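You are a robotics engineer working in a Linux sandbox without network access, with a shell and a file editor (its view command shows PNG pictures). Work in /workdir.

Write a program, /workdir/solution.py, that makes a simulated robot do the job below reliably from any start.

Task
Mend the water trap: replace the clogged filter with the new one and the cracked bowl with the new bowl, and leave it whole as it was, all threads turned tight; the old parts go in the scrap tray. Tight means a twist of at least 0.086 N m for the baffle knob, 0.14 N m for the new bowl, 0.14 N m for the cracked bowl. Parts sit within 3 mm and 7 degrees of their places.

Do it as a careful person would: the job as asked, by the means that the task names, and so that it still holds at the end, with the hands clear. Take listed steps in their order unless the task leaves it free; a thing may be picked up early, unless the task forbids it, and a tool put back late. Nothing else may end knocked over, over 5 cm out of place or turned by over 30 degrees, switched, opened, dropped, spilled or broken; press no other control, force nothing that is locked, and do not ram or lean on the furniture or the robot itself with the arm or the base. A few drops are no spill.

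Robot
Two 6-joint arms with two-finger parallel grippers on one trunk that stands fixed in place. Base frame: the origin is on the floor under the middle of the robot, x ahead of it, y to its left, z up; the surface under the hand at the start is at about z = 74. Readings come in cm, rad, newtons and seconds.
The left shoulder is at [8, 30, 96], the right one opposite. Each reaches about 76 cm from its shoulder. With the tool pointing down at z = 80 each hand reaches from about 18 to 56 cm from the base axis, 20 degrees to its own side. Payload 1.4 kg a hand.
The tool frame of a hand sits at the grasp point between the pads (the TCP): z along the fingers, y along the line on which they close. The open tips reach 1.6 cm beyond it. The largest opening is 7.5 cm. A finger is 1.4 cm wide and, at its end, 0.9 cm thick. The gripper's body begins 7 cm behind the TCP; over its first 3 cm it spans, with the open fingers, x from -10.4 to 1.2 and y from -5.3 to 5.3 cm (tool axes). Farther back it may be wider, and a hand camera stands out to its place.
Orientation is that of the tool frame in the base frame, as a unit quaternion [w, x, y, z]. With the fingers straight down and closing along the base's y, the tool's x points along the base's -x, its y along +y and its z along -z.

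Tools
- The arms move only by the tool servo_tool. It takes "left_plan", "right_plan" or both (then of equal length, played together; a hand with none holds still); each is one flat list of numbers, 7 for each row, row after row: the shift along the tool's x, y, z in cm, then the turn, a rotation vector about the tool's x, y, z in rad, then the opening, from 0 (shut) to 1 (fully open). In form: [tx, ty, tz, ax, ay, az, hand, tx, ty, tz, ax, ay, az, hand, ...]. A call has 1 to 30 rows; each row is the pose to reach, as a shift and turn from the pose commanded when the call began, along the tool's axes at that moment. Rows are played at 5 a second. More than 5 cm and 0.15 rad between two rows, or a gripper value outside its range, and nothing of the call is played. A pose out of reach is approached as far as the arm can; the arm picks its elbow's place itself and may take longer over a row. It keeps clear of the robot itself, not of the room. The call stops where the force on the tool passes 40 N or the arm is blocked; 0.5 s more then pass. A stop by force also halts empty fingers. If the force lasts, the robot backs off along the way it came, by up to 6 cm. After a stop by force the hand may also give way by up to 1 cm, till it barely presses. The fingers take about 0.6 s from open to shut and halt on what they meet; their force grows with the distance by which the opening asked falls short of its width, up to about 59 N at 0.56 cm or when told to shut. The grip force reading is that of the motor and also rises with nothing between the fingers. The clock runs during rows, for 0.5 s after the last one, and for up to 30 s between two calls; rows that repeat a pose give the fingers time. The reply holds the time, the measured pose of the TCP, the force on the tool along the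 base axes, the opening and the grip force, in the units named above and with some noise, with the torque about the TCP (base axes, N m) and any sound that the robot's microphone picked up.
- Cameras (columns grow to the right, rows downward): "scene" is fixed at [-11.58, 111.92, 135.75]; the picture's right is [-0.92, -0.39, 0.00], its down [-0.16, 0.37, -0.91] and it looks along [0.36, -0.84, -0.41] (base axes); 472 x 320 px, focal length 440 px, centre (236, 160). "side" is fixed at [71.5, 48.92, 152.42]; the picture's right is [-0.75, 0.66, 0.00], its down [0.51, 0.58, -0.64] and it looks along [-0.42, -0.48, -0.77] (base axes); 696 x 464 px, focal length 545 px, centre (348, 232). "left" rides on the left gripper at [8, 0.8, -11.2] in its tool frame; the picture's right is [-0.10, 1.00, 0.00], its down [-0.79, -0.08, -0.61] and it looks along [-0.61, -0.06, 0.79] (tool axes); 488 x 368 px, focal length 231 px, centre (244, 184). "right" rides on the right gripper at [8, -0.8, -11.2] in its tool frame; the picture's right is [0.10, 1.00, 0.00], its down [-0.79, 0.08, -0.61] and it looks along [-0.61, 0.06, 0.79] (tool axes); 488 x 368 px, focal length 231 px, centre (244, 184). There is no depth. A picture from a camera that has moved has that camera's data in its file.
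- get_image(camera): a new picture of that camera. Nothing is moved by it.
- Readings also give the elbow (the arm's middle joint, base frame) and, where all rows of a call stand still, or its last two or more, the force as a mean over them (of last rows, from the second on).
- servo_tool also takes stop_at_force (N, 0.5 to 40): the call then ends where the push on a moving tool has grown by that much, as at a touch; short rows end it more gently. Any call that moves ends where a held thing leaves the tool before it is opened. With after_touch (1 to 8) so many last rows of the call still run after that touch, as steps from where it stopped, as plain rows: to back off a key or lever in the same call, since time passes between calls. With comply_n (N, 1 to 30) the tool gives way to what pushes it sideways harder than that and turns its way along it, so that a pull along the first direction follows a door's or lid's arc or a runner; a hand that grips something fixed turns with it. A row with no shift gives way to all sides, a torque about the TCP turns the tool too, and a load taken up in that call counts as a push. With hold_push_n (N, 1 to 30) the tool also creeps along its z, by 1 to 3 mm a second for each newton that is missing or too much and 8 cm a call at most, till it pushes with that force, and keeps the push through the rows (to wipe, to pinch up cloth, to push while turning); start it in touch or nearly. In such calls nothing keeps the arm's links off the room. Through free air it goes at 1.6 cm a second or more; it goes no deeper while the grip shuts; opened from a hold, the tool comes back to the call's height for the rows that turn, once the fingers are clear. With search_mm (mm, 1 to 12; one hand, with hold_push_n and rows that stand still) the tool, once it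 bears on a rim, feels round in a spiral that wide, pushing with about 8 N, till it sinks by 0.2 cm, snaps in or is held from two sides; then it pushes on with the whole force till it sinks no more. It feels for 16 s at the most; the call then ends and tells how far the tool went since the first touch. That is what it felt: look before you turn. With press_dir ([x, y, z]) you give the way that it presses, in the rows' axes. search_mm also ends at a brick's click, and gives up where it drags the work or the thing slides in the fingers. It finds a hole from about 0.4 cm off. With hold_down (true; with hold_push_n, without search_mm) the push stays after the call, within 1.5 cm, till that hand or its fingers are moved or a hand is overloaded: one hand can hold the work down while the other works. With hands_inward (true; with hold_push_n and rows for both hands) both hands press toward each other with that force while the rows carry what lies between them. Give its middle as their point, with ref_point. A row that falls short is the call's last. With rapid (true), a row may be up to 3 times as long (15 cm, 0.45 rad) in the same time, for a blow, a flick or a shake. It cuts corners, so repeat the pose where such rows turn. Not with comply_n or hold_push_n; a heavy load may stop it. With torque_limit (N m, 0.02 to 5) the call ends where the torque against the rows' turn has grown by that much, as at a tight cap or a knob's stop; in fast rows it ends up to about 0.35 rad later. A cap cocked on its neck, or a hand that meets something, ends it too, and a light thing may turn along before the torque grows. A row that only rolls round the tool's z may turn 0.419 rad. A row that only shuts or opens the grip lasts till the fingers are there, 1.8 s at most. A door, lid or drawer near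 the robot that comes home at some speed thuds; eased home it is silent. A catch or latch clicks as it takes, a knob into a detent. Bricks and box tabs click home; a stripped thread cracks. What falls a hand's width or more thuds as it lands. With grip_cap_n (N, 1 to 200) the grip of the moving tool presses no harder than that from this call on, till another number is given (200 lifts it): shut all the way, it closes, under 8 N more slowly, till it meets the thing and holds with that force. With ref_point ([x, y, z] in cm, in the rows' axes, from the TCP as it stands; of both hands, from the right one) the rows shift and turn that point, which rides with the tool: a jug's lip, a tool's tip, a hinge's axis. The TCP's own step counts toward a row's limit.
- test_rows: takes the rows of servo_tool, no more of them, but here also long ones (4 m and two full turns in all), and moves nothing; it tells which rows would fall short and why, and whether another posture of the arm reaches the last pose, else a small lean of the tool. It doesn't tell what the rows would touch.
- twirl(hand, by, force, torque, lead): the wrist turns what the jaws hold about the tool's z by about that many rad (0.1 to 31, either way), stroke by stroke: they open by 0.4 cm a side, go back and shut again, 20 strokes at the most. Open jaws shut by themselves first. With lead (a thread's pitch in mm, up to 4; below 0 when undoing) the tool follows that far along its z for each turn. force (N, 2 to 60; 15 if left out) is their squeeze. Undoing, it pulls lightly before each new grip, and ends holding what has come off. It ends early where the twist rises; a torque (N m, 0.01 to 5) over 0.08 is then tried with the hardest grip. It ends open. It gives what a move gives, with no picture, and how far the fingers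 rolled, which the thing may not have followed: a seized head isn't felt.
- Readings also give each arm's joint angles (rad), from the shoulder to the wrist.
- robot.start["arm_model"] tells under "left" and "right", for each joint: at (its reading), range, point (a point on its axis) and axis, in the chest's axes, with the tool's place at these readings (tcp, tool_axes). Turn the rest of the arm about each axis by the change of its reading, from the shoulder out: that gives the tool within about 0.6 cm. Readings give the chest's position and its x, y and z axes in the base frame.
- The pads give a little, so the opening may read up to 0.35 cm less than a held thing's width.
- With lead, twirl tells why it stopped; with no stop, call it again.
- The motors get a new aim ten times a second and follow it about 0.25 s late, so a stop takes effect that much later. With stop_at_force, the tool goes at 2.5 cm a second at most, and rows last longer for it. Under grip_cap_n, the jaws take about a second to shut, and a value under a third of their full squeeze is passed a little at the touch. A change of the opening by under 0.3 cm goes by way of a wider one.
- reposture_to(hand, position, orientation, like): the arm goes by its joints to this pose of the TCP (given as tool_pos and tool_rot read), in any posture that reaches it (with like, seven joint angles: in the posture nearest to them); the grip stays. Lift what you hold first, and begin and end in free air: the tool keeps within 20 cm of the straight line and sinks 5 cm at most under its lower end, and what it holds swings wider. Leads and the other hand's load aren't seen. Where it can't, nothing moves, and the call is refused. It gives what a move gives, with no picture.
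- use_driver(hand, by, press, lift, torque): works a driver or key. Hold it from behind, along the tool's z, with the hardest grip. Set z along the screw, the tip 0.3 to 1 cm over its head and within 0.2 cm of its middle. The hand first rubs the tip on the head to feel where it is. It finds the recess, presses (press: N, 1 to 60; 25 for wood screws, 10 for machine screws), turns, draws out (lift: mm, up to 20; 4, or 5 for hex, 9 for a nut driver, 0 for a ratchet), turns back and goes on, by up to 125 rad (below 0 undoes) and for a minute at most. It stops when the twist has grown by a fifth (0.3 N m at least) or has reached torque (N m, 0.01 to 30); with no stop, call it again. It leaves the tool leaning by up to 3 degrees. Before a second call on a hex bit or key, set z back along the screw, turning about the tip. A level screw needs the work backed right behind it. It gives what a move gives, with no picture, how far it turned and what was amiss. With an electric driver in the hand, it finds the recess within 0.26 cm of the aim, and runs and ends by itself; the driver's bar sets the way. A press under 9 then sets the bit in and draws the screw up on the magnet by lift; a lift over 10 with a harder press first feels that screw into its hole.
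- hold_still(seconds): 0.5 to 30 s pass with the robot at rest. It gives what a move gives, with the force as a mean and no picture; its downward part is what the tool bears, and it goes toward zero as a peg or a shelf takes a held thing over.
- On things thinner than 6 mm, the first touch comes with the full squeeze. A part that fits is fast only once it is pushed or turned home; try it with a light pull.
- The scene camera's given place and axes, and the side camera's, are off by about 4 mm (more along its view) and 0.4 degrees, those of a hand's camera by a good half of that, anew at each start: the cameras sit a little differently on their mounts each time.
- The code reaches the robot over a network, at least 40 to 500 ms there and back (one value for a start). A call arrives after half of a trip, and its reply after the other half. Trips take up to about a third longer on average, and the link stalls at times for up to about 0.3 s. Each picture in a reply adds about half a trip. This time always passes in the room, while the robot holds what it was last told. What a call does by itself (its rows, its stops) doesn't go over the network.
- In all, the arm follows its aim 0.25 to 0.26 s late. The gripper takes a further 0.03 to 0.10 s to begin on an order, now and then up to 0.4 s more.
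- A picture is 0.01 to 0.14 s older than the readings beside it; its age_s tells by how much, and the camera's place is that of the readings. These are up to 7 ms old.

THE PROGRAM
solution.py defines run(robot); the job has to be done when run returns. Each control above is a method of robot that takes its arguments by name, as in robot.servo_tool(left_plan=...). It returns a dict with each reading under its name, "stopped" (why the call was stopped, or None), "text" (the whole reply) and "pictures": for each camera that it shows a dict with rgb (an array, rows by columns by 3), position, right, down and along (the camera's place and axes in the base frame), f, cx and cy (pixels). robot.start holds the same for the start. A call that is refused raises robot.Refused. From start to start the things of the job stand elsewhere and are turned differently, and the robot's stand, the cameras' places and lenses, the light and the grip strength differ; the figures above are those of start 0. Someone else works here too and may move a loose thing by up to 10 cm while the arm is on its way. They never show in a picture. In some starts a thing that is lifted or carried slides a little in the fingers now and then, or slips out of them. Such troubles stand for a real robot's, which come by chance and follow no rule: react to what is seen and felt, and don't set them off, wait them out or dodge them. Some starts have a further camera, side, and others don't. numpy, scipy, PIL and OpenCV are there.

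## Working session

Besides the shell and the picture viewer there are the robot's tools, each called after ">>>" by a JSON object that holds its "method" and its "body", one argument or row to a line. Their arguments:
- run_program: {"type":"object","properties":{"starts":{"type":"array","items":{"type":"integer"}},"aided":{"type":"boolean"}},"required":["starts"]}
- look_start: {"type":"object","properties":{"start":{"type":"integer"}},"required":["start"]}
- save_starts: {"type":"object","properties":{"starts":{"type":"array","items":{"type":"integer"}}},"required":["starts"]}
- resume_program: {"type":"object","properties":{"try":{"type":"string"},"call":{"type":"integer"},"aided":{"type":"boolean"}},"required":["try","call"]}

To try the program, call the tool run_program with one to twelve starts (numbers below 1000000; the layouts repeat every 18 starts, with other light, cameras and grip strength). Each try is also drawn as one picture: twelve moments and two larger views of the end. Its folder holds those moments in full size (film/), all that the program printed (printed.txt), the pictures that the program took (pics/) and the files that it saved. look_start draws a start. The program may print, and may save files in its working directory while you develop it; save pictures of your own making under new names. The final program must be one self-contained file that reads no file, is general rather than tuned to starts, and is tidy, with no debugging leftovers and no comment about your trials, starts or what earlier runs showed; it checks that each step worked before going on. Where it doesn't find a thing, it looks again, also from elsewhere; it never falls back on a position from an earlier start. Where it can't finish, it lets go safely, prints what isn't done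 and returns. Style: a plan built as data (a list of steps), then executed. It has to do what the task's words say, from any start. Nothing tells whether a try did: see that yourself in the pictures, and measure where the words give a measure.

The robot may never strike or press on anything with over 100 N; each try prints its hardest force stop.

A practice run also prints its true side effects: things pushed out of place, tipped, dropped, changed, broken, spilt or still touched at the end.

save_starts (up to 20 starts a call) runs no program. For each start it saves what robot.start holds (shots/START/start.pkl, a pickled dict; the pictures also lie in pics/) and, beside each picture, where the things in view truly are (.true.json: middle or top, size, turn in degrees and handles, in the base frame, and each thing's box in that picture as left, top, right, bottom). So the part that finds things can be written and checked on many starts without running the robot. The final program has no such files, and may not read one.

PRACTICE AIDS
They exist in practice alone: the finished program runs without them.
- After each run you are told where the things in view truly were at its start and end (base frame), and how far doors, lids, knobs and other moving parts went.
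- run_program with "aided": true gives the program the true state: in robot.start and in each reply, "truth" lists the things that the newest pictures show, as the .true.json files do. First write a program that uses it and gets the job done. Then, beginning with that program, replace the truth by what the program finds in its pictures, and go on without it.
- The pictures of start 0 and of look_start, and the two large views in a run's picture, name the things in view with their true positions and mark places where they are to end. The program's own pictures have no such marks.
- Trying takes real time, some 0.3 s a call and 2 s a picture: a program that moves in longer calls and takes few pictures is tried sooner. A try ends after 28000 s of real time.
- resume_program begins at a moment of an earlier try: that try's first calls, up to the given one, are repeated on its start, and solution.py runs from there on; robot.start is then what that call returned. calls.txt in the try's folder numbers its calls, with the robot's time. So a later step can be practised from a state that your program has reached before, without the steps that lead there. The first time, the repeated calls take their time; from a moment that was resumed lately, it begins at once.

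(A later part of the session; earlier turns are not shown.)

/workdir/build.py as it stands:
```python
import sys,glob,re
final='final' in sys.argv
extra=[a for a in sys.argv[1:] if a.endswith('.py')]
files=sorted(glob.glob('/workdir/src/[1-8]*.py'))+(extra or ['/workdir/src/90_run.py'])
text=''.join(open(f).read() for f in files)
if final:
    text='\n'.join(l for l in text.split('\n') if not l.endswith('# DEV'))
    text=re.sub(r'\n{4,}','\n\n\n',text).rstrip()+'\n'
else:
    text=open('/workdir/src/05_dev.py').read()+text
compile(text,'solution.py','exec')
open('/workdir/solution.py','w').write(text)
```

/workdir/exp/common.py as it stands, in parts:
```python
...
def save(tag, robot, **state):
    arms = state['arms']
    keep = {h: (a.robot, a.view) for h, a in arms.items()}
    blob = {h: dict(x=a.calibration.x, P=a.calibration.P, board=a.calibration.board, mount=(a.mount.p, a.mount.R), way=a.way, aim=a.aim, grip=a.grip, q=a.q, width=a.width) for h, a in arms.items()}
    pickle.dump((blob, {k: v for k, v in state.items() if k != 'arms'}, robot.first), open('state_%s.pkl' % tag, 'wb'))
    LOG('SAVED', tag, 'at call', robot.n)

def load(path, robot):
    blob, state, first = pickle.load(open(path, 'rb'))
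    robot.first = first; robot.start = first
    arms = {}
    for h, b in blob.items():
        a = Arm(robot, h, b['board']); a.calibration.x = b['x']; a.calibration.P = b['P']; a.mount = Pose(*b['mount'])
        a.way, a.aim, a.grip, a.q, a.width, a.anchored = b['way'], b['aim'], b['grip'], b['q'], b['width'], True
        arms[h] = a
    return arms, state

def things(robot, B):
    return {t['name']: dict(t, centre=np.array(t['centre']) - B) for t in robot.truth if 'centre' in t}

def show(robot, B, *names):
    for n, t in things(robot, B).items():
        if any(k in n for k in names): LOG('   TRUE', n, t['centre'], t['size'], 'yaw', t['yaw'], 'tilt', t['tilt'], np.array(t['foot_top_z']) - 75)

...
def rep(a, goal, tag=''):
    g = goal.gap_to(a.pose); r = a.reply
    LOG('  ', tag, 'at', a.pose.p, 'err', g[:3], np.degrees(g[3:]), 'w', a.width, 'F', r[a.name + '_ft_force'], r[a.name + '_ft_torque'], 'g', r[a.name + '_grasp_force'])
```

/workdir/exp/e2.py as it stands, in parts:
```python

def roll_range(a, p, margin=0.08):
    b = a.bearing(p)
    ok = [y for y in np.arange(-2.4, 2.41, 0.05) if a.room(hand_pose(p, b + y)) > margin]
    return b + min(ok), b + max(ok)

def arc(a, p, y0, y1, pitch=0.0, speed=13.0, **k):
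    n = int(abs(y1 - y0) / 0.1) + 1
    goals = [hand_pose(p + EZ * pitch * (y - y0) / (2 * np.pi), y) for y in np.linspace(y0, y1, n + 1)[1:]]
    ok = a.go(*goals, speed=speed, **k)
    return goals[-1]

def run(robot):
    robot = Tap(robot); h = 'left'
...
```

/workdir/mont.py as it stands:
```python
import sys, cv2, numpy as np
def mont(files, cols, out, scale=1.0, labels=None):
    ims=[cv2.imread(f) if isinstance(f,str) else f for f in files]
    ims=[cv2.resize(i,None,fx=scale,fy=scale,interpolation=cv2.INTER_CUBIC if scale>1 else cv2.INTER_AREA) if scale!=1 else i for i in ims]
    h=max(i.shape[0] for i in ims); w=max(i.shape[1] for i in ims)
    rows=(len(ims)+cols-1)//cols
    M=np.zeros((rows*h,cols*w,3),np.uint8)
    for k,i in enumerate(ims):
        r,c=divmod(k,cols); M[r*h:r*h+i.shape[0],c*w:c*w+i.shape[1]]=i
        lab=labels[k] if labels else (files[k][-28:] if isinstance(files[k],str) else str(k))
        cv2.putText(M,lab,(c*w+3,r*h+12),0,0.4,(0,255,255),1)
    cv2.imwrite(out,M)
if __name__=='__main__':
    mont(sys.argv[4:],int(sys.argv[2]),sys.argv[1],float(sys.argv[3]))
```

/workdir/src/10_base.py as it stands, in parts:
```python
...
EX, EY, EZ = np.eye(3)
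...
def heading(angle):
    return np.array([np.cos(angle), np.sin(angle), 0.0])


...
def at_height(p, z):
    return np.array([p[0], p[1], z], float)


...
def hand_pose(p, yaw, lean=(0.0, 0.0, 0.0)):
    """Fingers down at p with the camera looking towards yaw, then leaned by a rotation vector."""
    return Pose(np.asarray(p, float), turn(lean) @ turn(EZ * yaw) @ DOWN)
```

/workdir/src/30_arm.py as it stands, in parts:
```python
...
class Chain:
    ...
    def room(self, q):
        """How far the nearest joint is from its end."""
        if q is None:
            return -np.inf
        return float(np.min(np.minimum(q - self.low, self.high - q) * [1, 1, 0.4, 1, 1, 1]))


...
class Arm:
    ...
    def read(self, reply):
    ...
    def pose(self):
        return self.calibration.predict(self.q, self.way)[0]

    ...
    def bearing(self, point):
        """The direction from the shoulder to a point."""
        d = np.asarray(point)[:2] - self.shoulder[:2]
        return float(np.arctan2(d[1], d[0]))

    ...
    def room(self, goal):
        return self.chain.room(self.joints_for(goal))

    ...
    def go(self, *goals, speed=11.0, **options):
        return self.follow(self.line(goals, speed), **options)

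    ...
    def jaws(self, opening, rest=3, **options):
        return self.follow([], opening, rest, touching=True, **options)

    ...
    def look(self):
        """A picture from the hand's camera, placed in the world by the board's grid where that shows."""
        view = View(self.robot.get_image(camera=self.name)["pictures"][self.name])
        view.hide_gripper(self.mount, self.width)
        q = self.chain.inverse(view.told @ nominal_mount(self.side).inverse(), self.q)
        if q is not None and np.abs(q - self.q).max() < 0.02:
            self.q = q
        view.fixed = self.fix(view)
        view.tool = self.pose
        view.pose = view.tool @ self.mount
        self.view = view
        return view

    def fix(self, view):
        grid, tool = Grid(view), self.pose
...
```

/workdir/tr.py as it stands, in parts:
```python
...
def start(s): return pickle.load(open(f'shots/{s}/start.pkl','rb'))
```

```bash
cd /workdir; cat runs/007_start14/printed.txt | grep -v '^fix'
```

```text
range -2.875433359108251 1.2745666408917344 -0.77543335910825 [-2.58 -1.54  0.24 -1.54  0.03 -2.06] [3.02 2.06 3.05 1.54 3.11 2.06]
   back at [-5.08  1.58  6.41] err [-0.03  0.08 -0.09] [-0.08  0.25 -0.13] w 6.01 F [1.9, -3.1, -1.5] [0.09, 0.03, 0.06] g 0.1
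   settled at [-4.78  1.42  6.67] err [ 0.27 -0.08  0.17] [-0.37 -0.27  0.1 ] w 6.01 F [-2.7, 3.7, 0.3] [-0.08, -0.01, -0.05] g 0.0
   shut at [-4.74  1.46  6.69] err [ 0.31 -0.04  0.19] [-0.34 -0.33  0.53] w 4.03 F [-2.4, 3.0, 0.1] [0.01, -0.01, -0.07] g 17.6
   turn at [-4.96  1.55  6.77] err [0.09 0.05 0.23] [ 0.67 -0.27 -0.44] w 4.03 F [-1.8, 2.9, 1.1] [-0.04, 0.05, -0.07] g 17.5
      lag [-7.73 19.77 -8.19  0.48 -1.74 19.81]
   turn at [-5.04  1.61  6.78] err [0.01 0.11 0.22] [ 0.52 -0.08 -0.62] w 4.03 F [-3.4, 1.8, 0.0] [-0.06, 0.02, -0.09] g 17.1
      lag [ -9.37  22.22 -11.69   1.89   3.9   23.07]
   turn at [-5.11  1.49  6.76] err [-0.06 -0.01  0.17] [-0.01  0.28 -0.44] w 4.03 F [3.3, -2.8, 2.0] [0.05, -0.04, -0.1] g 17.3
      lag [ -7.58 -18.4   23.91 -22.35  -7.17  21.88]
   turn at [-5.17  1.28  6.8 ] err [-0.12 -0.22  0.17] [-0.39 -0.11 -0.51] w 4.03 F [3.0, -1.1, 1.4] [0.11, 0.07, -0.1] g 17.6
      lag [  4.27 -15.34  17.61 -14.05   8.56  18.32]
   seen at [-5.09  1.4   6.78] err [-0.04 -0.1   0.15] [-0.42  0.08 -0.2 ] w 4.03 F [3.0, -1.1, 1.4] [0.11, 0.07, -0.1] g 17.6
   TRUE cracked bowl [-5.   1.5  6.7] [4.4, 4.3, 7.2] yaw 147.0 tilt 0 [ 3.1 10.4]
   TRUE water trap head [-5.5  1.5  3.8] [7.6, 5.3, 7.5] yaw -89.0 tilt 0 [0.  7.5]
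   open at [-5.04  1.45  6.8 ] err [ 0.01 -0.05  0.17] [-0.4   0.01  0.22] w 6.06 F [3.4, -0.3, -0.2] [-0.01, 0.07, -0.05] g 0.0
   back at [-5.25  1.58  6.28] err [-0.2   0.08 -0.22] [ 0.49  0.31 -0.35] w 6.06 F [1.1, -3.5, -0.7] [0.1, 0.0, 0.02] g 0.0
   settled at [-5.06  1.43  6.49] err [-0.01 -0.07 -0.01] [ 0.   -0.24 -0.3 ] w 6.06 F [1.2, -3.0, -1.9] [0.07, 0.01, -0.07] g 0.0
   shut at [-5.06  1.44  6.5 ] err [-0.01 -0.06 -0.  ] [-0.03 -0.24 -0.11] w 4.07 F [1.8, -3.5, 0.3] [0.15, -0.02, -0.01] g 17.3
   turn at [-5.01  1.43  6.61] err [ 0.04 -0.07  0.07] [-0.33 -0.3  -0.51] w 4.07 F [-3.2, 3.7, 0.4] [0.0, -0.02, -0.08] g 17.6
      lag [ -8.38  24.17 -22.4   17.8   -4.48  22.31]
   turn at [-4.94  1.46  6.63] err [ 0.11 -0.04  0.07] [-0.01 -0.26 -0.51] w 4.07 F [-3.5, 3.9, 0.5] [-0.03, -0.01, -0.1] g 17.5
      lag [ -8.28  21.32 -15.38  15.21   7.84  22.39]
   turn at [-4.94  1.51  6.65] err [0.11 0.01 0.05] [-0.17 -0.33 -0.25] w 4.07 F [4.5, -3.0, 0.0] [-0.02, 0.05, -0.06] g 17.2
      lag [ -5.82 -15.52  16.12  -7.33  -2.48  20.13]
   turn at [-5.08  1.45  6.66] err [-0.03 -0.05  0.03] [-0.19 -0.12 -0.58] w 4.07 F [3.7, -1.7, 0.7] [0.05, 0.01, -0.09] g 17.3
      lag [  8.28 -18.82  16.22 -11.29 -11.6   23.95]
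   seen at [-5.01  1.6   6.6 ] err [ 0.04  0.1  -0.03] [-0.01 -0.14 -0.36] w 4.07 F [3.7, -1.7, 0.7] [0.05, 0.01, -0.09] g 17.3
   TRUE cracked bowl [-5.   1.5  6.9] [4.4, 4.3, 7.2] yaw 25.0 tilt 0 [ 3.3 10.5]
   TRUE water trap head [-5.5  1.5  3.8] [7.6, 5.3, 7.5] yaw -89.0 tilt 0 [0.  7.5]
   open at [-4.94  1.59  6.63] err [0.11 0.09 0.  ] [-0.11 -0.19  0.71] w 6.03 F [3.0, -1.2, -0.7] [0.11, 0.03, -0.03] g 0.1
   back at [-5.22  1.42  6.51] err [-0.17 -0.08  0.01] [ 0.14  0.21 -0.19] w 6.03 F [0.8, -3.6, -0.1] [0.06, -0.03, 0.06] g 0.2
   settled at [-5.13  1.48  6.52] err [-0.08 -0.02  0.02] [ 0.09  0.07 -0.05] w 6.03 F [1.7, -2.1, -1.0] [0.0, 0.05, -0.05] g 0.1
   shut at [-5.06  1.45  6.53] err [-0.01 -0.05  0.03] [-0.08 -0.09  0.  ] w 4.1 F [1.3, -3.0, 0.3] [0.02, 0.1, -0.02] g 17.5
   turn at [-4.93  1.61  6.66] err [0.12 0.11 0.03] [-0.04 -0.48 -0.26] w 4.1 F [3.5, -2.2, 0.5] [-0.01, 0.06, -0.08] g 17.3
      lag [  2.65 -16.24  13.57  -7.84   4.68  20.96]
   seen at [-5.04  1.6   6.62] err [ 0.01  0.1  -0.02] [ 0.13 -0.39 -0.47] w 4.1 F [3.5, -2.2, 0.5] [-0.01, 0.06, -0.08] g 17.3
   TRUE cracked bowl [-5.   1.5  7. ] [4.4, 4.3, 7.2] yaw -98.0 tilt 0 [ 3.4 10.6]
   TRUE water trap head [-5.5  1.5  3.8] [7.6, 5.3, 7.5] yaw -89.0 tilt 0 [0.  7.5]
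   open at [-5.03  1.53  6.66] err [0.02 0.03 0.02] [ 0.07 -0.47  0.25] w 6.03 F [2.4, -1.8, -0.5] [-0.01, 0.06, -0.05] g 0.0
   back at [-5.04  1.31  6.49] err [ 0.01 -0.19 -0.01] [ 0.11 -0.12 -0.27] w 6.03 F [2.4, -3.0, -0.7] [0.08, 0.0, 0.04] g 0.0
   settled at [-4.93  1.34  6.63] err [ 0.12 -0.16  0.13] [-0.49 -0.25 -0.03] w 6.03 F [-3.2, 1.6, 0.1] [0.0, -0.04, -0.04] g 0.2
   shut at [-4.93  1.38  6.64] err [ 0.12 -0.12  0.14] [-0.39 -0.23  0.08] w 4.12 F [-1.7, 2.4, -0.2] [0.01, -0.04, -0.04] g 18.7
   turn at [-4.93  1.57  6.7 ] err [0.12 0.07 0.07] [-0.1  -0.34 -0.31] w 4.12 F [2.6, -1.5, 0.7] [0.01, 0.03, -0.05] g 19.2
      lag [  4.58 -18.15  17.36  -8.71   6.38  23.23]
   seen at [-5.01  1.55  6.66] err [0.04 0.05 0.03] [ 0.08 -0.3  -0.48] w 4.12 F [2.6, -1.5, 0.7] [0.01, 0.03, -0.05] g 19.2
   TRUE cracked bowl [-5.   1.5  7. ] [4.4, 4.3, 7.2] yaw 139.0 tilt 1 [ 3.4 10.7]
   TRUE water trap head [-5.4  1.5  3.7] [7.6, 5.3, 7.5] yaw -89.0 tilt 0 [0.  7.5]
   open at [-5.15  1.64  6.57] err [-0.1   0.14 -0.06] [ 0.17 -0.2  -0.31] w 6.01 F [4.4, -2.2, -0.4] [0.0, 0.05, -0.04] g 0.1
   back at [-5.15  1.42  6.47] err [-0.1  -0.08 -0.03] [ 0.26 -0.1  -0.35] w 6.01 F [2.7, -3.4, -0.5] [0.07, 0.0, 0.04] g 0.2
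   settled at [-5.04  1.3   6.6 ] err [ 0.01 -0.2   0.1 ] [-0.19 -0.33 -0.23] w 6.01 F [-2.2, 1.7, -1.6] [-0.04, -0.05, -0.04] g 0.1
   shut at [-4.97  1.33  6.63] err [ 0.08 -0.17  0.13] [-0.21 -0.34 -0.11] w 4.06 F [-1.5, 1.7, -0.4] [0.01, -0.07, 0.0] g 17.6
   turn at [-4.93  1.6   6.65] err [0.12 0.1  0.02] [ 0.12 -0.25 -0.43] w 4.06 F [3.1, -2.6, 0.9] [0.03, 0.02, -0.08] g 17.3
      lag [  4.63 -21.    19.48 -11.41   3.51  25.04]
   seen at [-4.96  1.61  6.62] err [ 0.09  0.11 -0.01] [ 0.26 -0.22 -0.49] w 4.06 F [3.1, -2.6, 0.9] [0.03, 0.02, -0.08] g 17.3
   TRUE cracked bowl [-5.   1.5  7. ] [4.4, 4.3, 7.2] yaw 17.0 tilt 1 [ 3.4 10.7]
   TRUE water trap head [-5.4  1.5  3.7] [7.6, 5.3, 7.5] yaw -90.0 tilt 0 [0.  7.5]
   open at [-5.04  1.64  6.62] err [ 0.01  0.14 -0.02] [ 0.3  -0.21  0.26] w 5.91 F [3.8, -1.5, -0.3] [0.03, 0.04, -0.04] g 0.0
   back at [-5.11  1.34  6.52] err [-0.06 -0.16  0.02] [ 0.13 -0.07 -0.21] w 5.91 F [2.7, -4.3, 0.0] [0.06, 0.02, 0.07] g 0.1
   settled at [-4.87  1.09  6.81] err [ 0.18 -0.41  0.31] [-0.44 -0.51 -0.33] w 5.91 F [-3.1, 2.9, 1.2] [-0.02, -0.05, 0.0] g 0.0
   shut at [-4.9   1.31  6.71] err [ 0.15 -0.19  0.21] [-0.19 -0.01  0.13] w 4.0 F [-1.9, 1.3, 0.3] [-0.01, -0.05, -0.02] g 18.2
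   turn at [-5.    1.59  6.66] err [0.05 0.09 0.03] [-0.01 -0.24 -0.45] w 4.0 F [3.0, -2.2, 1.2] [0.04, 0.04, -0.08] g 18.0
      lag [  4.74 -15.46  14.58  -8.89   5.27  25.11]
   seen at [-5.03  1.57  6.65] err [0.02 0.07 0.01] [ 0.07 -0.23 -0.55] w 4.0 F [3.0, -2.2, 1.2] [0.04, 0.04, -0.08] g 18.0
   TRUE cracked bowl [-5.   1.6  7. ] [4.4, 4.3, 7.2] yaw -107.0 tilt 0 [ 3.4 10.6]
   TRUE water trap head [-5.5  1.5  3.7] [7.6, 5.3, 7.5] yaw -90.0 tilt 0 [0.  7.5]
   open at [-5.03  1.58  6.66] err [0.02 0.08 0.03] [ 0.03 -0.23 -0.02] w 6.05 F [3.1, -1.8, -0.8] [-0.02, 0.0, -0.05] g 0.0
SAVED c at call 62
   TRUE new filter [-13.9  22.6   0.2] [1.9, 1.9, 2.4] yaw -87.0 tilt 0 [-1.   1.4]
   TRUE cracked bowl [-5.   1.6  7. ] [4.4, 4.3, 7.2] yaw -107.0 tilt 0 [ 3.4 10.6]
   TRUE water trap head [-5.5  1.5  3.7] [7.6, 5.3, 7.5] yaw -90.0 tilt 0 [0.  7.5]
```

```bash
cd /workdir; head -3 runs/007_start14/calls.txt; tail -3 runs/007_start14/calls.txt; ls runs/007_start14 runs/007_start14/pics
```

```text
1 5.0 s servo_tool
2 7.4 s servo_tool
3 7.6 s get_image
99 208.2 s get_image
100 209.9 s servo_tool
101 210.1 s get_image
runs/007_start14:
calls.txt
film
film.png
pics
printed.txt
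solution.py
state_c.pkl

runs/007_start14/pics:
051_left.json
051_left.png
062_left.json
062_left.png
067_left.json
067_left.png
077_left.json
077_left.png
082_left.json
082_left.png
090_left.json
090_left.png
095_left.json
095_left.png
102_left.json
102_left.png
107_left.json
107_left.png
114_left.json
114_left.png
119_left.json
119_left.png
126_left.json
126_left.png
128_side.json
128_side.png
```

```bash
cd /workdir; cat > src/05_dev.py <<'EOF'
import pickle, time, os, sys, json  # DEV
import numpy as np  # DEV
np.set_printoptions(precision=2, suppress=True, linewidth=170)  # DEV
def LOG(*a): print(*a, flush=True)  # DEV
def DUMP(name, thing):  # DEV
    with open(name, 'ab') as f: pickle.dump(thing, f)  # DEV
class Tap:  # DEV
    def __init__(s, robot): s.robot, s.start, s.Refused, s.n, s.truth, s.t = robot, robot.start, robot.Refused, 0, robot.start.get('truth'), 0  # DEV
    def __getattr__(s, name):  # DEV
        if name.startswith('__'): raise AttributeError(name)  # DEV
        def f(**k):  # DEV
            r = getattr(s.robot, name)(**k); s.n += 1; s.t = r.get('t', s.t)  # DEV
            if r.get('truth') and name == 'get_image': s.truth = r['truth']  # DEV
            x = [l for l in r['text'].split('\n') if not l.startswith(('left_', 'right_', 'chest', 't:', 'taken')) and 'joints allow' not in l]  # DEV
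            if x or r.get('stopped'): LOG('   [%d %s t=%.0f]' % (s.n, name, s.t), r.get('stopped'), x)  # DEV
            if name != 'get_image': DUMP('calls.pkl', (s.n, name, k, {a: b for a, b in r.items() if a not in ('pictures', 'truth', 'text')}))  # DEV
            return r  # DEV
        return f  # DEV
def KEEP(arm, view, tag=''):  # DEV
    DUMP('views.pkl', dict(n=arm.robot.n, tag=tag, hand=arm.name, jpg=cv2.imencode('.png', view.rgb.astype(np.uint8))[1], f=view.f, centre=view.centre, pose=(view.pose.p, view.pose.R), tool=(view.tool.p, view.tool.R), mount=(arm.mount.p, arm.mount.R), width=arm.width, fixed=view.fixed, truth=arm.robot.truth, q=arm.q))  # DEV
EOF
python3 - <<'EOF'
import re
s=open('/workdir/src/30_arm.py').read()
s=s.replace("""        self.view = view
        return view
""","""        self.view = view
        KEEP(self, view)  # DEV
        return view
""")
open('/workdir/src/30_arm.py','w').write(s)
s=open('/workdir/exp/common.py').read()
s=s.replace("pickle.dump((blob, {k: v for k, v in state.items() if k != 'arms'}, robot.first)","pickle.dump((blob, dict({k: v for k, v in state.items() if k != 'arms'}, n=robot.n), robot.first)")
s=s.replace("    robot.first = first; robot.start = first\n","    robot.first = first; robot.start = first; robot.n = state.get('n', 0)\n")
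s+='''
def roll_range(a, p, margin=0.08):
    b = a.bearing(p)
    ok = [y for y in np.arange(-2.4, 2.41, 0.05) if a.room(hand_pose(p, b + y)) > margin]
    return b + min(ok), b + max(ok)

def arc(a, p, y0, y1, pitch=0.0, speed=13.0, **k):
    n = int(abs(y1 - y0) / 0.1) + 1
    goals = [hand_pose(p + EZ * pitch * (y - y0) / (2 * np.pi), y) for y in np.linspace(y0, y1, n + 1)[1:]]
    ok = a.go(*goals, speed=speed, **k)
    return goals[-1]
'''
open('/workdir/exp/common.py','w').write(s)
EOF
cat > exp/e3.py <<'EOF'

def run(robot):
    robot = Tap(robot); h = 'left'
    arms, st = load('/workdir/runs/007_start14/state_c.pkl', robot); a = arms[h]; B = st['B']; yaw = st['yaw']; robot.n = 100
    C = np.array([-5.0, 1.5, 6.5])
    mid = a.bearing(C)
    g = arc(a, C, yaw, mid); rep(a, g, 'back'); a.look()
    a.jaws(0, grip_cap_n=20); rep(a, g, 'shut'); a.look()
    for z in (0.5, 1.5, 3.0, 6.5):
        g = hand_pose(C + EZ * z, mid); a.go(g, speed=4); rep(a, g, 'lift'); a.look(); show(robot, B, 'crack', 'head', 'knob', 'clog', 'filter')
    T = np.array([-4.5, -16.0, 0])
    LOG('room', a.room(hand_pose(T + EZ * 13, mid)), a.room(hand_pose(T + EZ * 4, mid)))
    g = hand_pose(T + EZ * 13, mid); a.go(g); a.look()
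    g = hand_pose(T + EZ * 3.7, mid); a.go(g, speed=6); rep(a, g, 'down'); a.look(); show(robot, B, 'crack')
    a.jaws(6.0); a.go(hand_pose(T + EZ * 13, mid), opening=7.5); a.look(); show(robot, B, 'crack')
    for z, dy in ((14, 0), (10.5, 0), (8.5, 0), (8.5, 1.5), (8.5, -1.5), (6.5, 0), (5, 0)):
        a.go(hand_pose(at_height(C, z), mid + dy)); a.look(); show(robot, B, 'head', 'knob', 'clog', 'filter')
    for lean in (0.5, 0.9):
        g = hand_pose(at_height(C, 8.5) + heading(mid) * 1, mid, np.cross(EZ, heading(mid)) * lean)
        LOG('room', a.room(g))
        if a.room(g) > 0.05: a.go(hand_pose(at_height(C, 10), mid), g); a.look()
    a.go(hand_pose(at_height(C, 10), mid))
    save('d', robot, arms=arms, B=B, yaw=mid)
    robot.get_image(camera='side'); LOG(robot.truth)
EOF
python3 build.py exp/common.py exp/e3.py
```

```text
(no output)
```

>>> {"method": "resume_program", "body": {
  "try": "007_start14",
  "call": 100,
  "aided": true
}}

```text
start 14: the program crashed; ended at 225 s after 12 calls; force stops 0; side effects: trap bowl old is still touched; picture: runs/008_start14/film.png
truly, at the start (base frame, cm): new filter middle [21.6, 27.6, 75.2], turned -87.0 degrees; new bowl middle [28.7, 23.0, 78.6], turned 38.0 degrees; cracked bowl middle [30.5, 6.5, 81.6], turned -90.0 degrees; scrap tray top [31.0, -8.0, 75.4], turned -90.0 degrees; water trap head middle [30.0, 6.5, 78.7], turned -90.0 degrees; scrap tray middle [31.0, -8.0, 76.2], turned -90.0 degrees; repair board middle [35.5, 5.0, 75.0], turned -90.0 degrees; trap leaflet middle [66.8, 4.8, 87.3], turned -86.0 degrees
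truly, at the end (base frame, cm): swirl vane middle [30.5, 6.5, 78.6], turned -90.0 degrees; new filter middle [21.6, 27.6, 75.2], turned -87.0 degrees; baffle knob middle [30.5, 6.5, 82.3], turned -90.0 degrees; new bowl middle [28.7, 23.0, 78.6], turned 38.0 degrees; clogged filter middle [30.5, 6.5, 80.4], turned -90.0 degrees; cracked bowl middle [30.5, 6.4, 88.3], turned -107.0 degrees; scrap tray top [31.0, -8.0, 75.4], turned -90.0 degrees; water trap head middle [30.1, 6.5, 78.7], turned -90.0 degrees; repair board middle [35.5, 5.0, 75.0], turned -90.0 degrees; scrap tray middle [31.0, -8.0, 76.2], turned -90.0 degrees; trap leaflet middle [66.8, 4.8, 87.3], turned -86.0 degrees
0.2] [1.9, 1.9, 2.4] yaw -87.0 tilt 0 [-1.   1.4]
   TRUE cracked bowl [-5.   1.4  7.3] [4.4, 4.3, 7.2] yaw -107.0 tilt 0 [ 3.7 11. ]
   TRUE water trap head [-5.4  1.5  3.7] [7.6, 5.3, 7.5] yaw -90.0 tilt 0 [0.  7.5]
   lift at [-5.08  1.48  7.72] err [-0.08 -0.02 -0.28] [ 0.29  0.11 -0.2 ] w 4.1 F [-0.3, 0.7, -2.3] [-0.01, -0.05, -0.04] g 17.3
fix left pw 0.95 n 1174 surprise 3 [ 0.05  0.03 -0.03] [ 0.   -0.01  0.09]
   TRUE new filter [-13.9  22.6   0.2] [1.9, 1.9, 2.4] yaw -87.0 tilt 0 [-1.   1.4]
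   TRUE cracked bowl [-5.   1.4  8.1] [4.4, 4.3, 7.2] yaw -107.0 tilt 0 [ 4.4 11.7]
   TRUE water trap head [-5.4  1.5  3.7] [7.6, 5.3, 7.5] yaw -90.0 tilt 0 [0.  7.5]
   lift at [-5.01  1.54  9.57] err [-0.01  0.04  0.07] [0.21 0.06 0.  ] w 4.1 F [-0.5, 0.7, -3.1] [-0.02, -0.08, -0.05] g 17.5
fix left pw 0.84 n 1146 surprise 6 [-0.06 -0.06 -0.  ] [-0.02 -0.02 -0.13]
   TRUE new filter [-13.9  22.6   0.2] [1.9, 1.9, 2.4] yaw -87.0 tilt 0 [-1.   1.4]
   TRUE cracked bowl [-5.   1.4  9.9] [4.4, 4.3, 7.2] yaw -107.0 tilt 0 [ 6.3 13.5]
   TRUE water trap head [-5.4  1.5  3.7] [7.6, 5.3, 7.5] yaw -90.0 tilt 0 [0.  7.5]
   lift at [-5.04  1.54 12.95] err [-0.04  0.04 -0.05] [ 0.   -0.1   0.03] w 4.1 F [-0.6, 0.1, -1.8] [0.02, -0.07, -0.02] g 17.2
fix left pw 0.86 n 1070 surprise 1 [ 0.04 -0.01  0.01] [-0.03 -0.03 -0.05]
   TRUE new filter [-13.9  22.6   0.2] [1.9, 1.9, 2.4] yaw -87.0 tilt 0 [-1.   1.4]
   TRUE baffle knob [-5.   1.5  7.3] [2.6, 2.6, 1.4] yaw -90.0 tilt 0 [6.6 8. ]
   TRUE clogged filter [-5.   1.5  5.4] [1.9, 1.9, 2.4] yaw -90.0 tilt 0 [4.2 6.6]
   TRUE cracked bowl [-5.   1.4 13.3] [4.4, 4.3, 7.2] yaw -107.0 tilt 0 [ 9.7 16.9]
   TRUE water trap head [-5.4  1.5  3.7] [7.6, 5.3, 7.5] yaw -90.0 tilt 0 [0.  7.5]
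room -inf 0.16196338121932255
Traceback (most recent call last):
  File "solution.py", line 725, in run
    g = hand_pose(T + EZ * 13, mid); a.go(g); a.look()
                                     ~~~~^^^
  File "solution.py", line 596, in go
    return self.follow(self.line(goals, speed), **options)
                       ~~~~~~~~~^^^^^^^^^^^^^^
  File "solution.py", line 550, in line
    raise Trouble(f"the {self.name} arm does not reach {np.round(goal.p, 1)}")
<run_path>.Trouble: the left arm does not reach [ -4.5 -15.5  13. ]
```

```bash
cd /workdir; cat >> exp/common.py <<'EOF'

def best_yaw(a, ps, near):
    b = a.bearing(ps[0])
    ys = b + np.arange(-2.0, 2.01, 0.1)
    sc = [min(min(a.room(hand_pose(p, y)) for p in ps), 0.2) - 0.03 * abs(y - near) for y in ys]
    return ys[int(np.argmax(sc))]
EOF
python3 - <<'EOF'
s=open('/workdir/exp/e3.py').read()
s=s.replace("T = np.array([-4.5, -16.0, 0])","T = np.array([-6.0, -10.0, 0]); y2 = best_yaw(a, [T + EZ * 13, T + EZ * 4], mid); LOG('y2', y2, mid)")
s=s.replace("T + EZ * 13, mid","T + EZ * 13, y2").replace("T + EZ * 3.7, mid","T + EZ * 3.7, y2")
s=s.replace("(0.5, 1.5, 3.0, 6.5)","(1.5, 6.5)")
open('/workdir/exp/e3.py','w').write(s)
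EOF
python3 build.py exp/common.py exp/e3.py
```

```text
(no output)
```

>>> {"method": "resume_program", "body": {
  "try": "007_start14",
  "call": 100,
  "aided": true
}}

```text
start 14: the program ran to its end; ended at 259 s after 32 calls; force stops 0; side effects: none; picture: runs/009_start14/film.png
truly, at the start (base frame, cm): new filter middle [21.6, 27.6, 75.2], turned -87.0 degrees; new bowl middle [28.7, 23.0, 78.6], turned 38.0 degrees; cracked bowl middle [30.5, 6.5, 81.6], turned -90.0 degrees; scrap tray top [31.0, -8.0, 75.4], turned -90.0 degrees; water trap head middle [30.0, 6.5, 78.7], turned -90.0 degrees; scrap tray middle [31.0, -8.0, 76.2], turned -90.0 degrees; repair board middle [35.5, 5.0, 75.0], turned -90.0 degrees; trap leaflet middle [66.8, 4.8, 87.3], turned -86.0 degrees
truly, at the end (base frame, cm): swirl vane middle [30.5, 6.5, 78.6], turned -90.0 degrees; new filter middle [21.6, 27.6, 75.2], turned -87.0 degrees; baffle knob middle [30.5, 6.5, 82.3], turned -90.0 degrees; new bowl middle [28.7, 23.0, 78.6], turned 38.0 degrees; clogged filter middle [30.5, 6.5, 80.4], turned -90.0 degrees; cracked bowl middle [32.7, -8.1, 77.5], turned -161.0 degrees; scrap tray top [31.4, -7.5, 75.4], turned -90.0 degrees; water trap head middle [30.1, 6.5, 78.7], turned -90.0 degrees; repair board middle [35.5, 5.0, 75.0], turned -90.0 degrees; scrap tray middle [31.4, -7.5, 76.2], turned -90.0 degrees; trap leaflet middle [66.8, 4.8, 87.3], turned -86.0 degrees
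6, 2.6, 1.4] yaw -90.0 tilt 0 [6.6 8. ]
   TRUE clogged filter [-5.   1.5  5.4] [1.9, 1.9, 2.4] yaw -90.0 tilt 0 [4.2 6.6]
   TRUE water trap head [-5.4  1.5  3.7] [7.6, 5.3, 7.5] yaw -90.0 tilt 0 [0.  7.5]
fix left pw 0.94 n 1273 surprise 0 [-0.03 -0.    0.01] [ 0.02  0.01 -0.06]
   TRUE new filter [-13.9  22.6   0.2] [1.9, 1.9, 2.4] yaw -87.0 tilt 0 [-1.   1.4]
   TRUE baffle knob [-5.   1.5  7.3] [2.6, 2.6, 1.4] yaw -90.0 tilt 0 [6.6 8. ]
   TRUE clogged filter [-5.   1.5  5.4] [1.9, 1.9, 2.4] yaw -90.0 tilt 0 [4.2 6.6]
   TRUE water trap head [-5.4  1.5  3.7] [7.6, 5.3, 7.5] yaw -90.0 tilt 0 [0.  7.5]
fix left pw 0.94 n 1206 surprise 3 [-0.01  0.03 -0.01] [ 0.08 -0.06  0.08]
   TRUE new filter [-13.9  22.6   0.2] [1.9, 1.9, 2.4] yaw -87.0 tilt 0 [-1.   1.4]
   TRUE baffle knob [-5.   1.5  7.3] [2.6, 2.6, 1.4] yaw -90.0 tilt 0 [6.6 8. ]
   TRUE clogged filter [-5.   1.5  5.4] [1.9, 1.9, 2.4] yaw -90.0 tilt 0 [4.2 6.6]
   TRUE water trap head [-5.4  1.5  3.7] [7.6, 5.3, 7.5] yaw -90.0 tilt 0 [0.  7.5]
room -0.05645332268021552
room -inf
SAVED d at call 131
[{'name': 'swirl vane', 'centre': [30.5, 6.5, 78.6], 'size': [2.6, 2.6, 1.2], 'yaw': -90.0, 'tilt': 0, 'foot_top_z': [78.0, 79.2]}, {'name': 'new filter', 'centre': [21.6, 27.6, 75.2], 'size': [1.9, 1.9, 2.4], 'yaw': -87.0, 'tilt': 0, 'foot_top_z': [74.0, 76.4]}, {'name': 'baffle knob', 'centre': [30.5, 6.5, 82.3], 'size': [2.6, 2.6, 1.4], 'yaw': -90.0, 'tilt': 0, 'foot_top_z': [81.6, 83.0]}, {'name': 'new bowl', 'centre': [28.7, 23.0, 78.6], 'size': [4.4, 4.3, 7.2], 'yaw': 38.0, 'tilt': 0, 'foot_top_z': [75.0, 82.2]}, {'name': 'clogged filter', 'centre': [30.5, 6.5, 80.4], 'size': [1.9, 1.9, 2.4], 'yaw': -90.0, 'tilt': 0, 'foot_top_z': [79.2, 81.6]}, {'name': 'cracked bowl', 'centre': [32.7, -8.1, 77.5], 'size': [4.4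, 4.3, 7.2], 'yaw': -161.0, 'tilt': 92, 'foot_top_z': [75.1, 80.0]}, {'name': 'scrap tray', 'top': [31.4, -7.5, 75.4], 'size': [10.4, 14.4], 'yaw': -90.0}, {'name': 'water trap head', 'centre': [30.1, 6.5, 78.7], 'size': [7.6, 5.3, 7.5], 'yaw': -90.0, 'tilt': 0, 'foot_top_z': [75.0, 82.5]}, {'name': 'repair board', 'centre': [35.5, 5.0, 75.0], 'size': [40.0, 30.0, 2.1], 'yaw': -90.0, 'tilt': 0, 'foot_top_z': [74.0, 76.1]}, {'name': 'scrap tray', 'centre': [31.4, -7.5, 76.2], 'size': [11.0, 15.0, 2.5], 'yaw': -90.0, 'tilt': 0, 'foot_top_z': [75.0, 77.5]}, {'name': 'trap leaflet', 'centre': [66.8, 4.8, 87.3], 'size': [42.0, 19.3, 26.5], 'yaw': -86.0, 'tilt': 0, 'foot_top_z': [74.0, 100.5]}]
```

```bash
cd /workdir; grep -v -e '^fix' -e 'TRUE new f' -e 'TRUE baffle' -e 'TRUE clog' runs/009_start14/printed.txt | cut -c1-200 | head -30; python3 mont.py view/m.png 4 1.0 runs/009_start14/pics/*left.png runs/009_start14/pics/*side.png
```

```text
   back at [-5.    1.58  6.68] err [0.   0.08 0.18] [-0.05 -0.06  0.1 ] w 6.03 F [-1.9, 4.0, -0.6] [-0.03, -0.05, 0.06] g 0.0
   shut at [-4.97  1.63  6.64] err [0.03 0.13 0.14] [ 0.08 -0.14 -0.27] w 4.08 F [-2.5, 2.6, 0.0] [0.02, -0.05, -0.01] g 17.0
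   lift at [-5.1   1.66  7.79] err [-0.1   0.16 -0.21] [ 0.46  0.28 -0.24] w 4.08 F [0.3, 0.4, -3.0] [-0.01, -0.08, -0.03] g 17.6
   TRUE cracked bowl [-5.   1.6  8. ] [4.4, 4.3, 7.2] yaw -107.0 tilt 1 [ 4.4 11.7]
   TRUE water trap head [-5.4  1.5  3.7] [7.6, 5.3, 7.5] yaw -90.0 tilt 0 [0.  7.5]
   lift at [-4.97  1.43 13.06] err [ 0.03 -0.07  0.06] [ 0.2   0.06 -0.42] w 4.08 F [1.6, 0.1, -2.1] [-0.01, -0.05, -0.02] g 17.2
   TRUE cracked bowl [-4.9  1.4 13.3] [4.4, 4.3, 7.2] yaw -107.0 tilt 0 [ 9.7 16.9]
   TRUE water trap head [-5.4  1.5  3.7] [7.6, 5.3, 7.5] yaw -90.0 tilt 0 [0.  7.5]
y2 -0.7856386490399717 -0.7719796179012643
room 0.3028161668915328 0.41330277489890244
   down at [-6.28 -9.84  5.8 ] err [-0.28  0.16  2.1 ] [ 0.37  0.17 -0.12] w 4.08 F [1.3, -4.5, 15.0] [0.38, 0.0, -0.06] g 16.6
   TRUE cracked bowl [-6.3 -9.9  6.1] [4.4, 4.3, 7.2] yaw -104.0 tilt 1 [2.4 9.7]
   TRUE cracked bowl [ -2.8 -13.1   2.5] [4.4, 4.3, 7.2] yaw -161.0 tilt 92 [0.1 5. ]
   TRUE water trap head [-5.4  1.5  3.7] [7.6, 5.3, 7.5] yaw -90.0 tilt 0 [0.  7.5]
   TRUE water trap head [-5.4  1.5  3.7] [7.6, 5.3, 7.5] yaw -90.0 tilt 0 [0.  7.5]
   TRUE water trap head [-5.4  1.5  3.7] [7.6, 5.3, 7.5] yaw -90.0 tilt 0 [0.  7.5]
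   TRUE water trap head [-5.4  1.5  3.7] [7.6, 5.3, 7.5] yaw -90.0 tilt 0 [0.  7.5]
   TRUE water trap head [-5.4  1.5  3.7] [7.6, 5.3, 7.5] yaw -90.0 tilt 0 [0.  7.5]
   TRUE water trap head [-5.4  1.5  3.7] [7.6, 5.3, 7.5] yaw -90.0 tilt 0 [0.  7.5]
   TRUE water trap head [-5.4  1.5  3.7] [7.6, 5.3, 7.5] yaw -90.0 tilt 0 [0.  7.5]
room -0.05645332268021552
room -inf
SAVED d at call 131
[{'name': 'swirl vane', 'centre': [30.5, 6.5, 78.6], 'size': [2.6, 2.6, 1.2], 'yaw': -90.0, 'tilt': 0, 'foot_top_z': [78.0, 79.2]}, {'name': 'new filter', 'centre': [21.6, 27.6, 75.2], 'size': [1.9, 1
```

View /workdir/view/m.png

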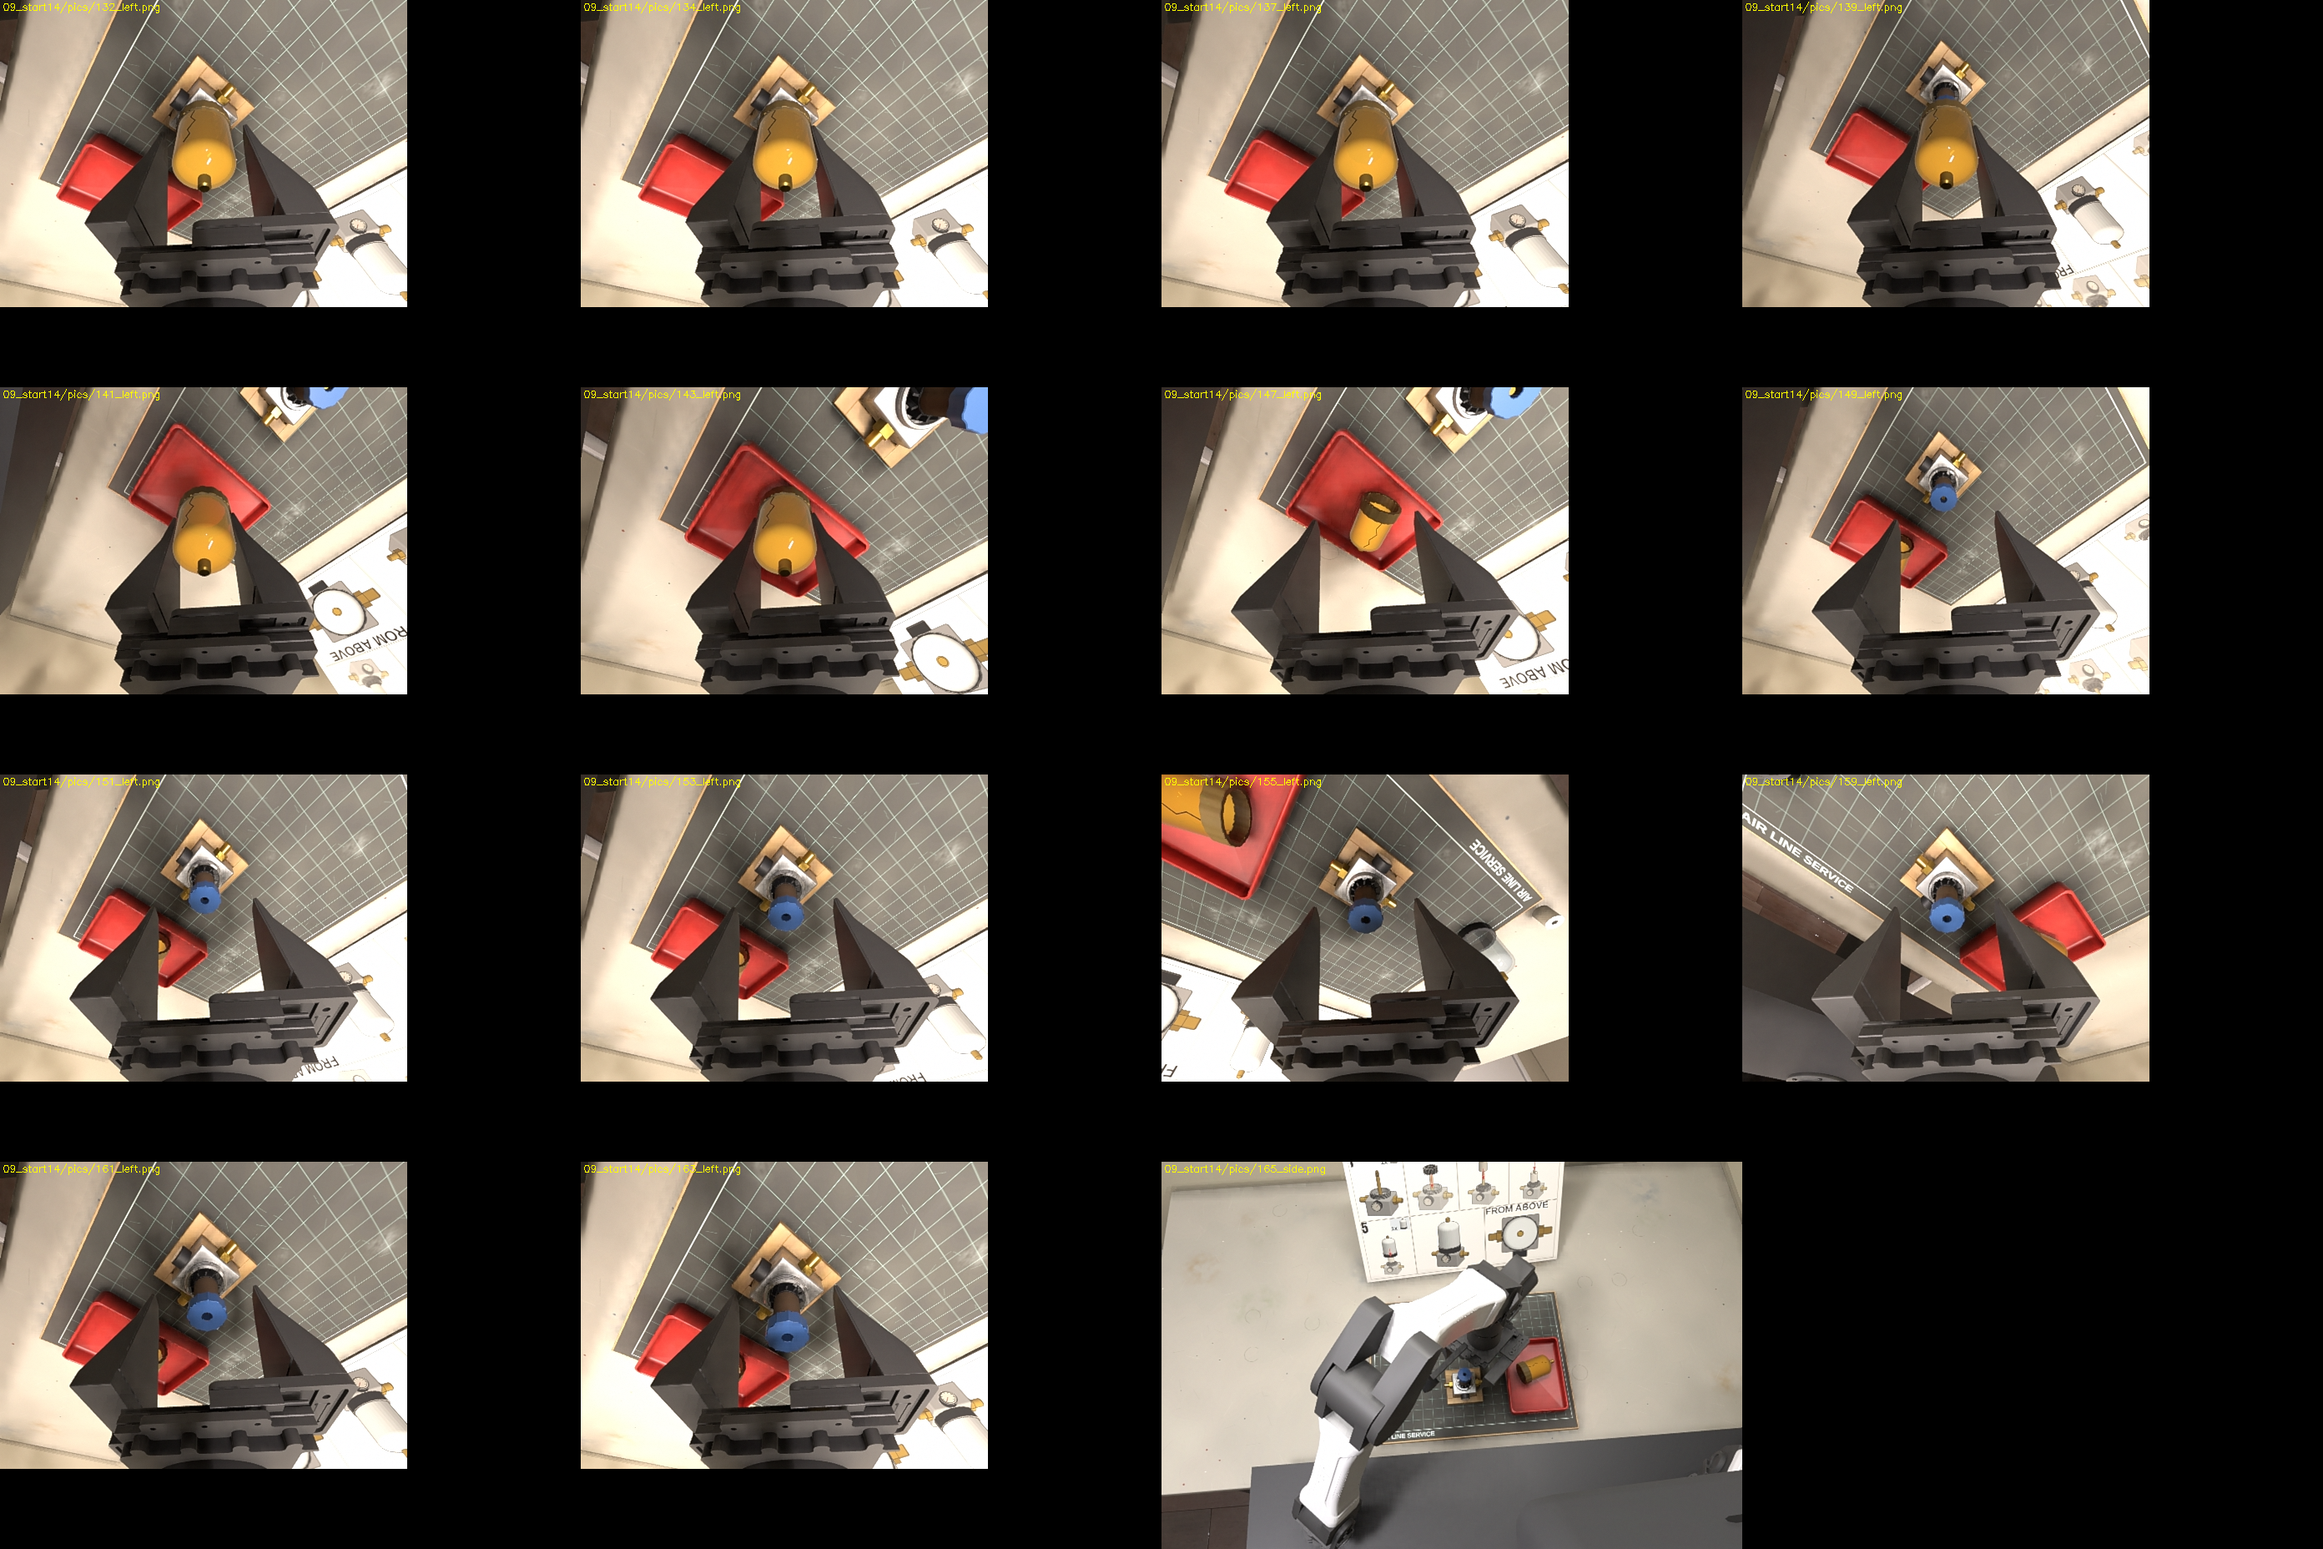

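```bash
cd /workdir; cat > exp/e4.py <<'EOF'

def run(robot):
    robot = Tap(robot); h = 'left'
    arms, st = load('/workdir/runs/009_start14/state_d.pkl', robot); a = arms[h]; B = st['B']; yaw = st['yaw']
    C = np.array([-4.98, 1.5, 8.3]); mid = yaw
    lo, hi = roll_range(a, C)
    for k in range(8):
        g = arc(a, C, yaw, lo, opening=4.5); rep(a, g, 'back'); a.look()
        a.jaws(0, grip_cap_n=20); rep(a, g, 'shut')
        g = arc(a, C, lo, hi, 0.1, touching=True); rep(a, g, 'turn')
        LOG('      lag', 1000 * (a.aim - a.q))
        a.look(); show(robot, B, 'knob', 'clog')
        z = things(robot, B)['baffle knob']['centre'][2]
        a.jaws(4.5); rep(a, g, 'open')
        yaw = hi
        C[2] = z + 1.0
    g = arc(a, C, yaw, mid, opening=4.5); a.look(); show(robot, B, 'knob', 'clog')
    save('e', robot, arms=arms, B=B, yaw=mid)
    a.jaws(0, grip_cap_n=15); rep(a, g, 'shut'); a.look()
    for z in (1.0, 3.0):
        g = hand_pose(C + EZ * z, mid); a.go(g, speed=4); rep(a, g, 'lift'); a.look(); show(robot, B, 'knob', 'clog', 'head')
    P = np.array([3.0, 6.0, 0])
    a.go(hand_pose(P + EZ * 11, mid)); g = hand_pose(P + EZ * 1.6, mid); a.go(g, speed=6); rep(a, g, 'down'); a.look(); show(robot, B, 'knob')
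    a.jaws(4.5); a.look(); a.go(hand_pose(P + EZ * 4, mid)); a.look(); show(robot, B, 'knob')
    a.go(hand_pose(P + EZ * 11, mid), hand_pose(at_height(C, 11), mid), hand_pose(at_height(C, 6.6), mid)); a.look()
    g = hand_pose(at_height(C, 6.6), mid); rep(a, g, 'at filter')
    a.jaws(0, grip_cap_n=10); rep(a, g, 'shut'); a.look()
    for z in (8.0, 11.0):
        g = hand_pose(at_height(C, z), mid); a.go(g, speed=4); rep(a, g, 'lift'); a.look(); show(robot, B, 'vane', 'clog', 'head')
    T = np.array([-8.5, -11.5, 0]); y2 = best_yaw(a, [T + EZ * 11, T + EZ * 3], mid)
    a.go(hand_pose(T + EZ * 11, y2)); g = hand_pose(T + EZ * 3.0, y2); a.go(g, speed=6); rep(a, g, 'down'); a.jaws(3.5); a.go(hand_pose(T + EZ * 11, y2)); a.look(); show(robot, B, 'clog')
    a.go(hand_pose(at_height(C, 11), mid), opening=7.5); a.look()
    a.go(hand_pose(at_height(C, 7), mid)); a.look()
    a.go(hand_pose(at_height(C, 4.5), mid)); a.look()
    a.go(hand_pose(at_height(C, 11), mid))
    save('f', robot, arms=arms, B=B, yaw=mid)
EOF
python3 build.py exp/common.py exp/e4.py
```

```text
(no output)
```

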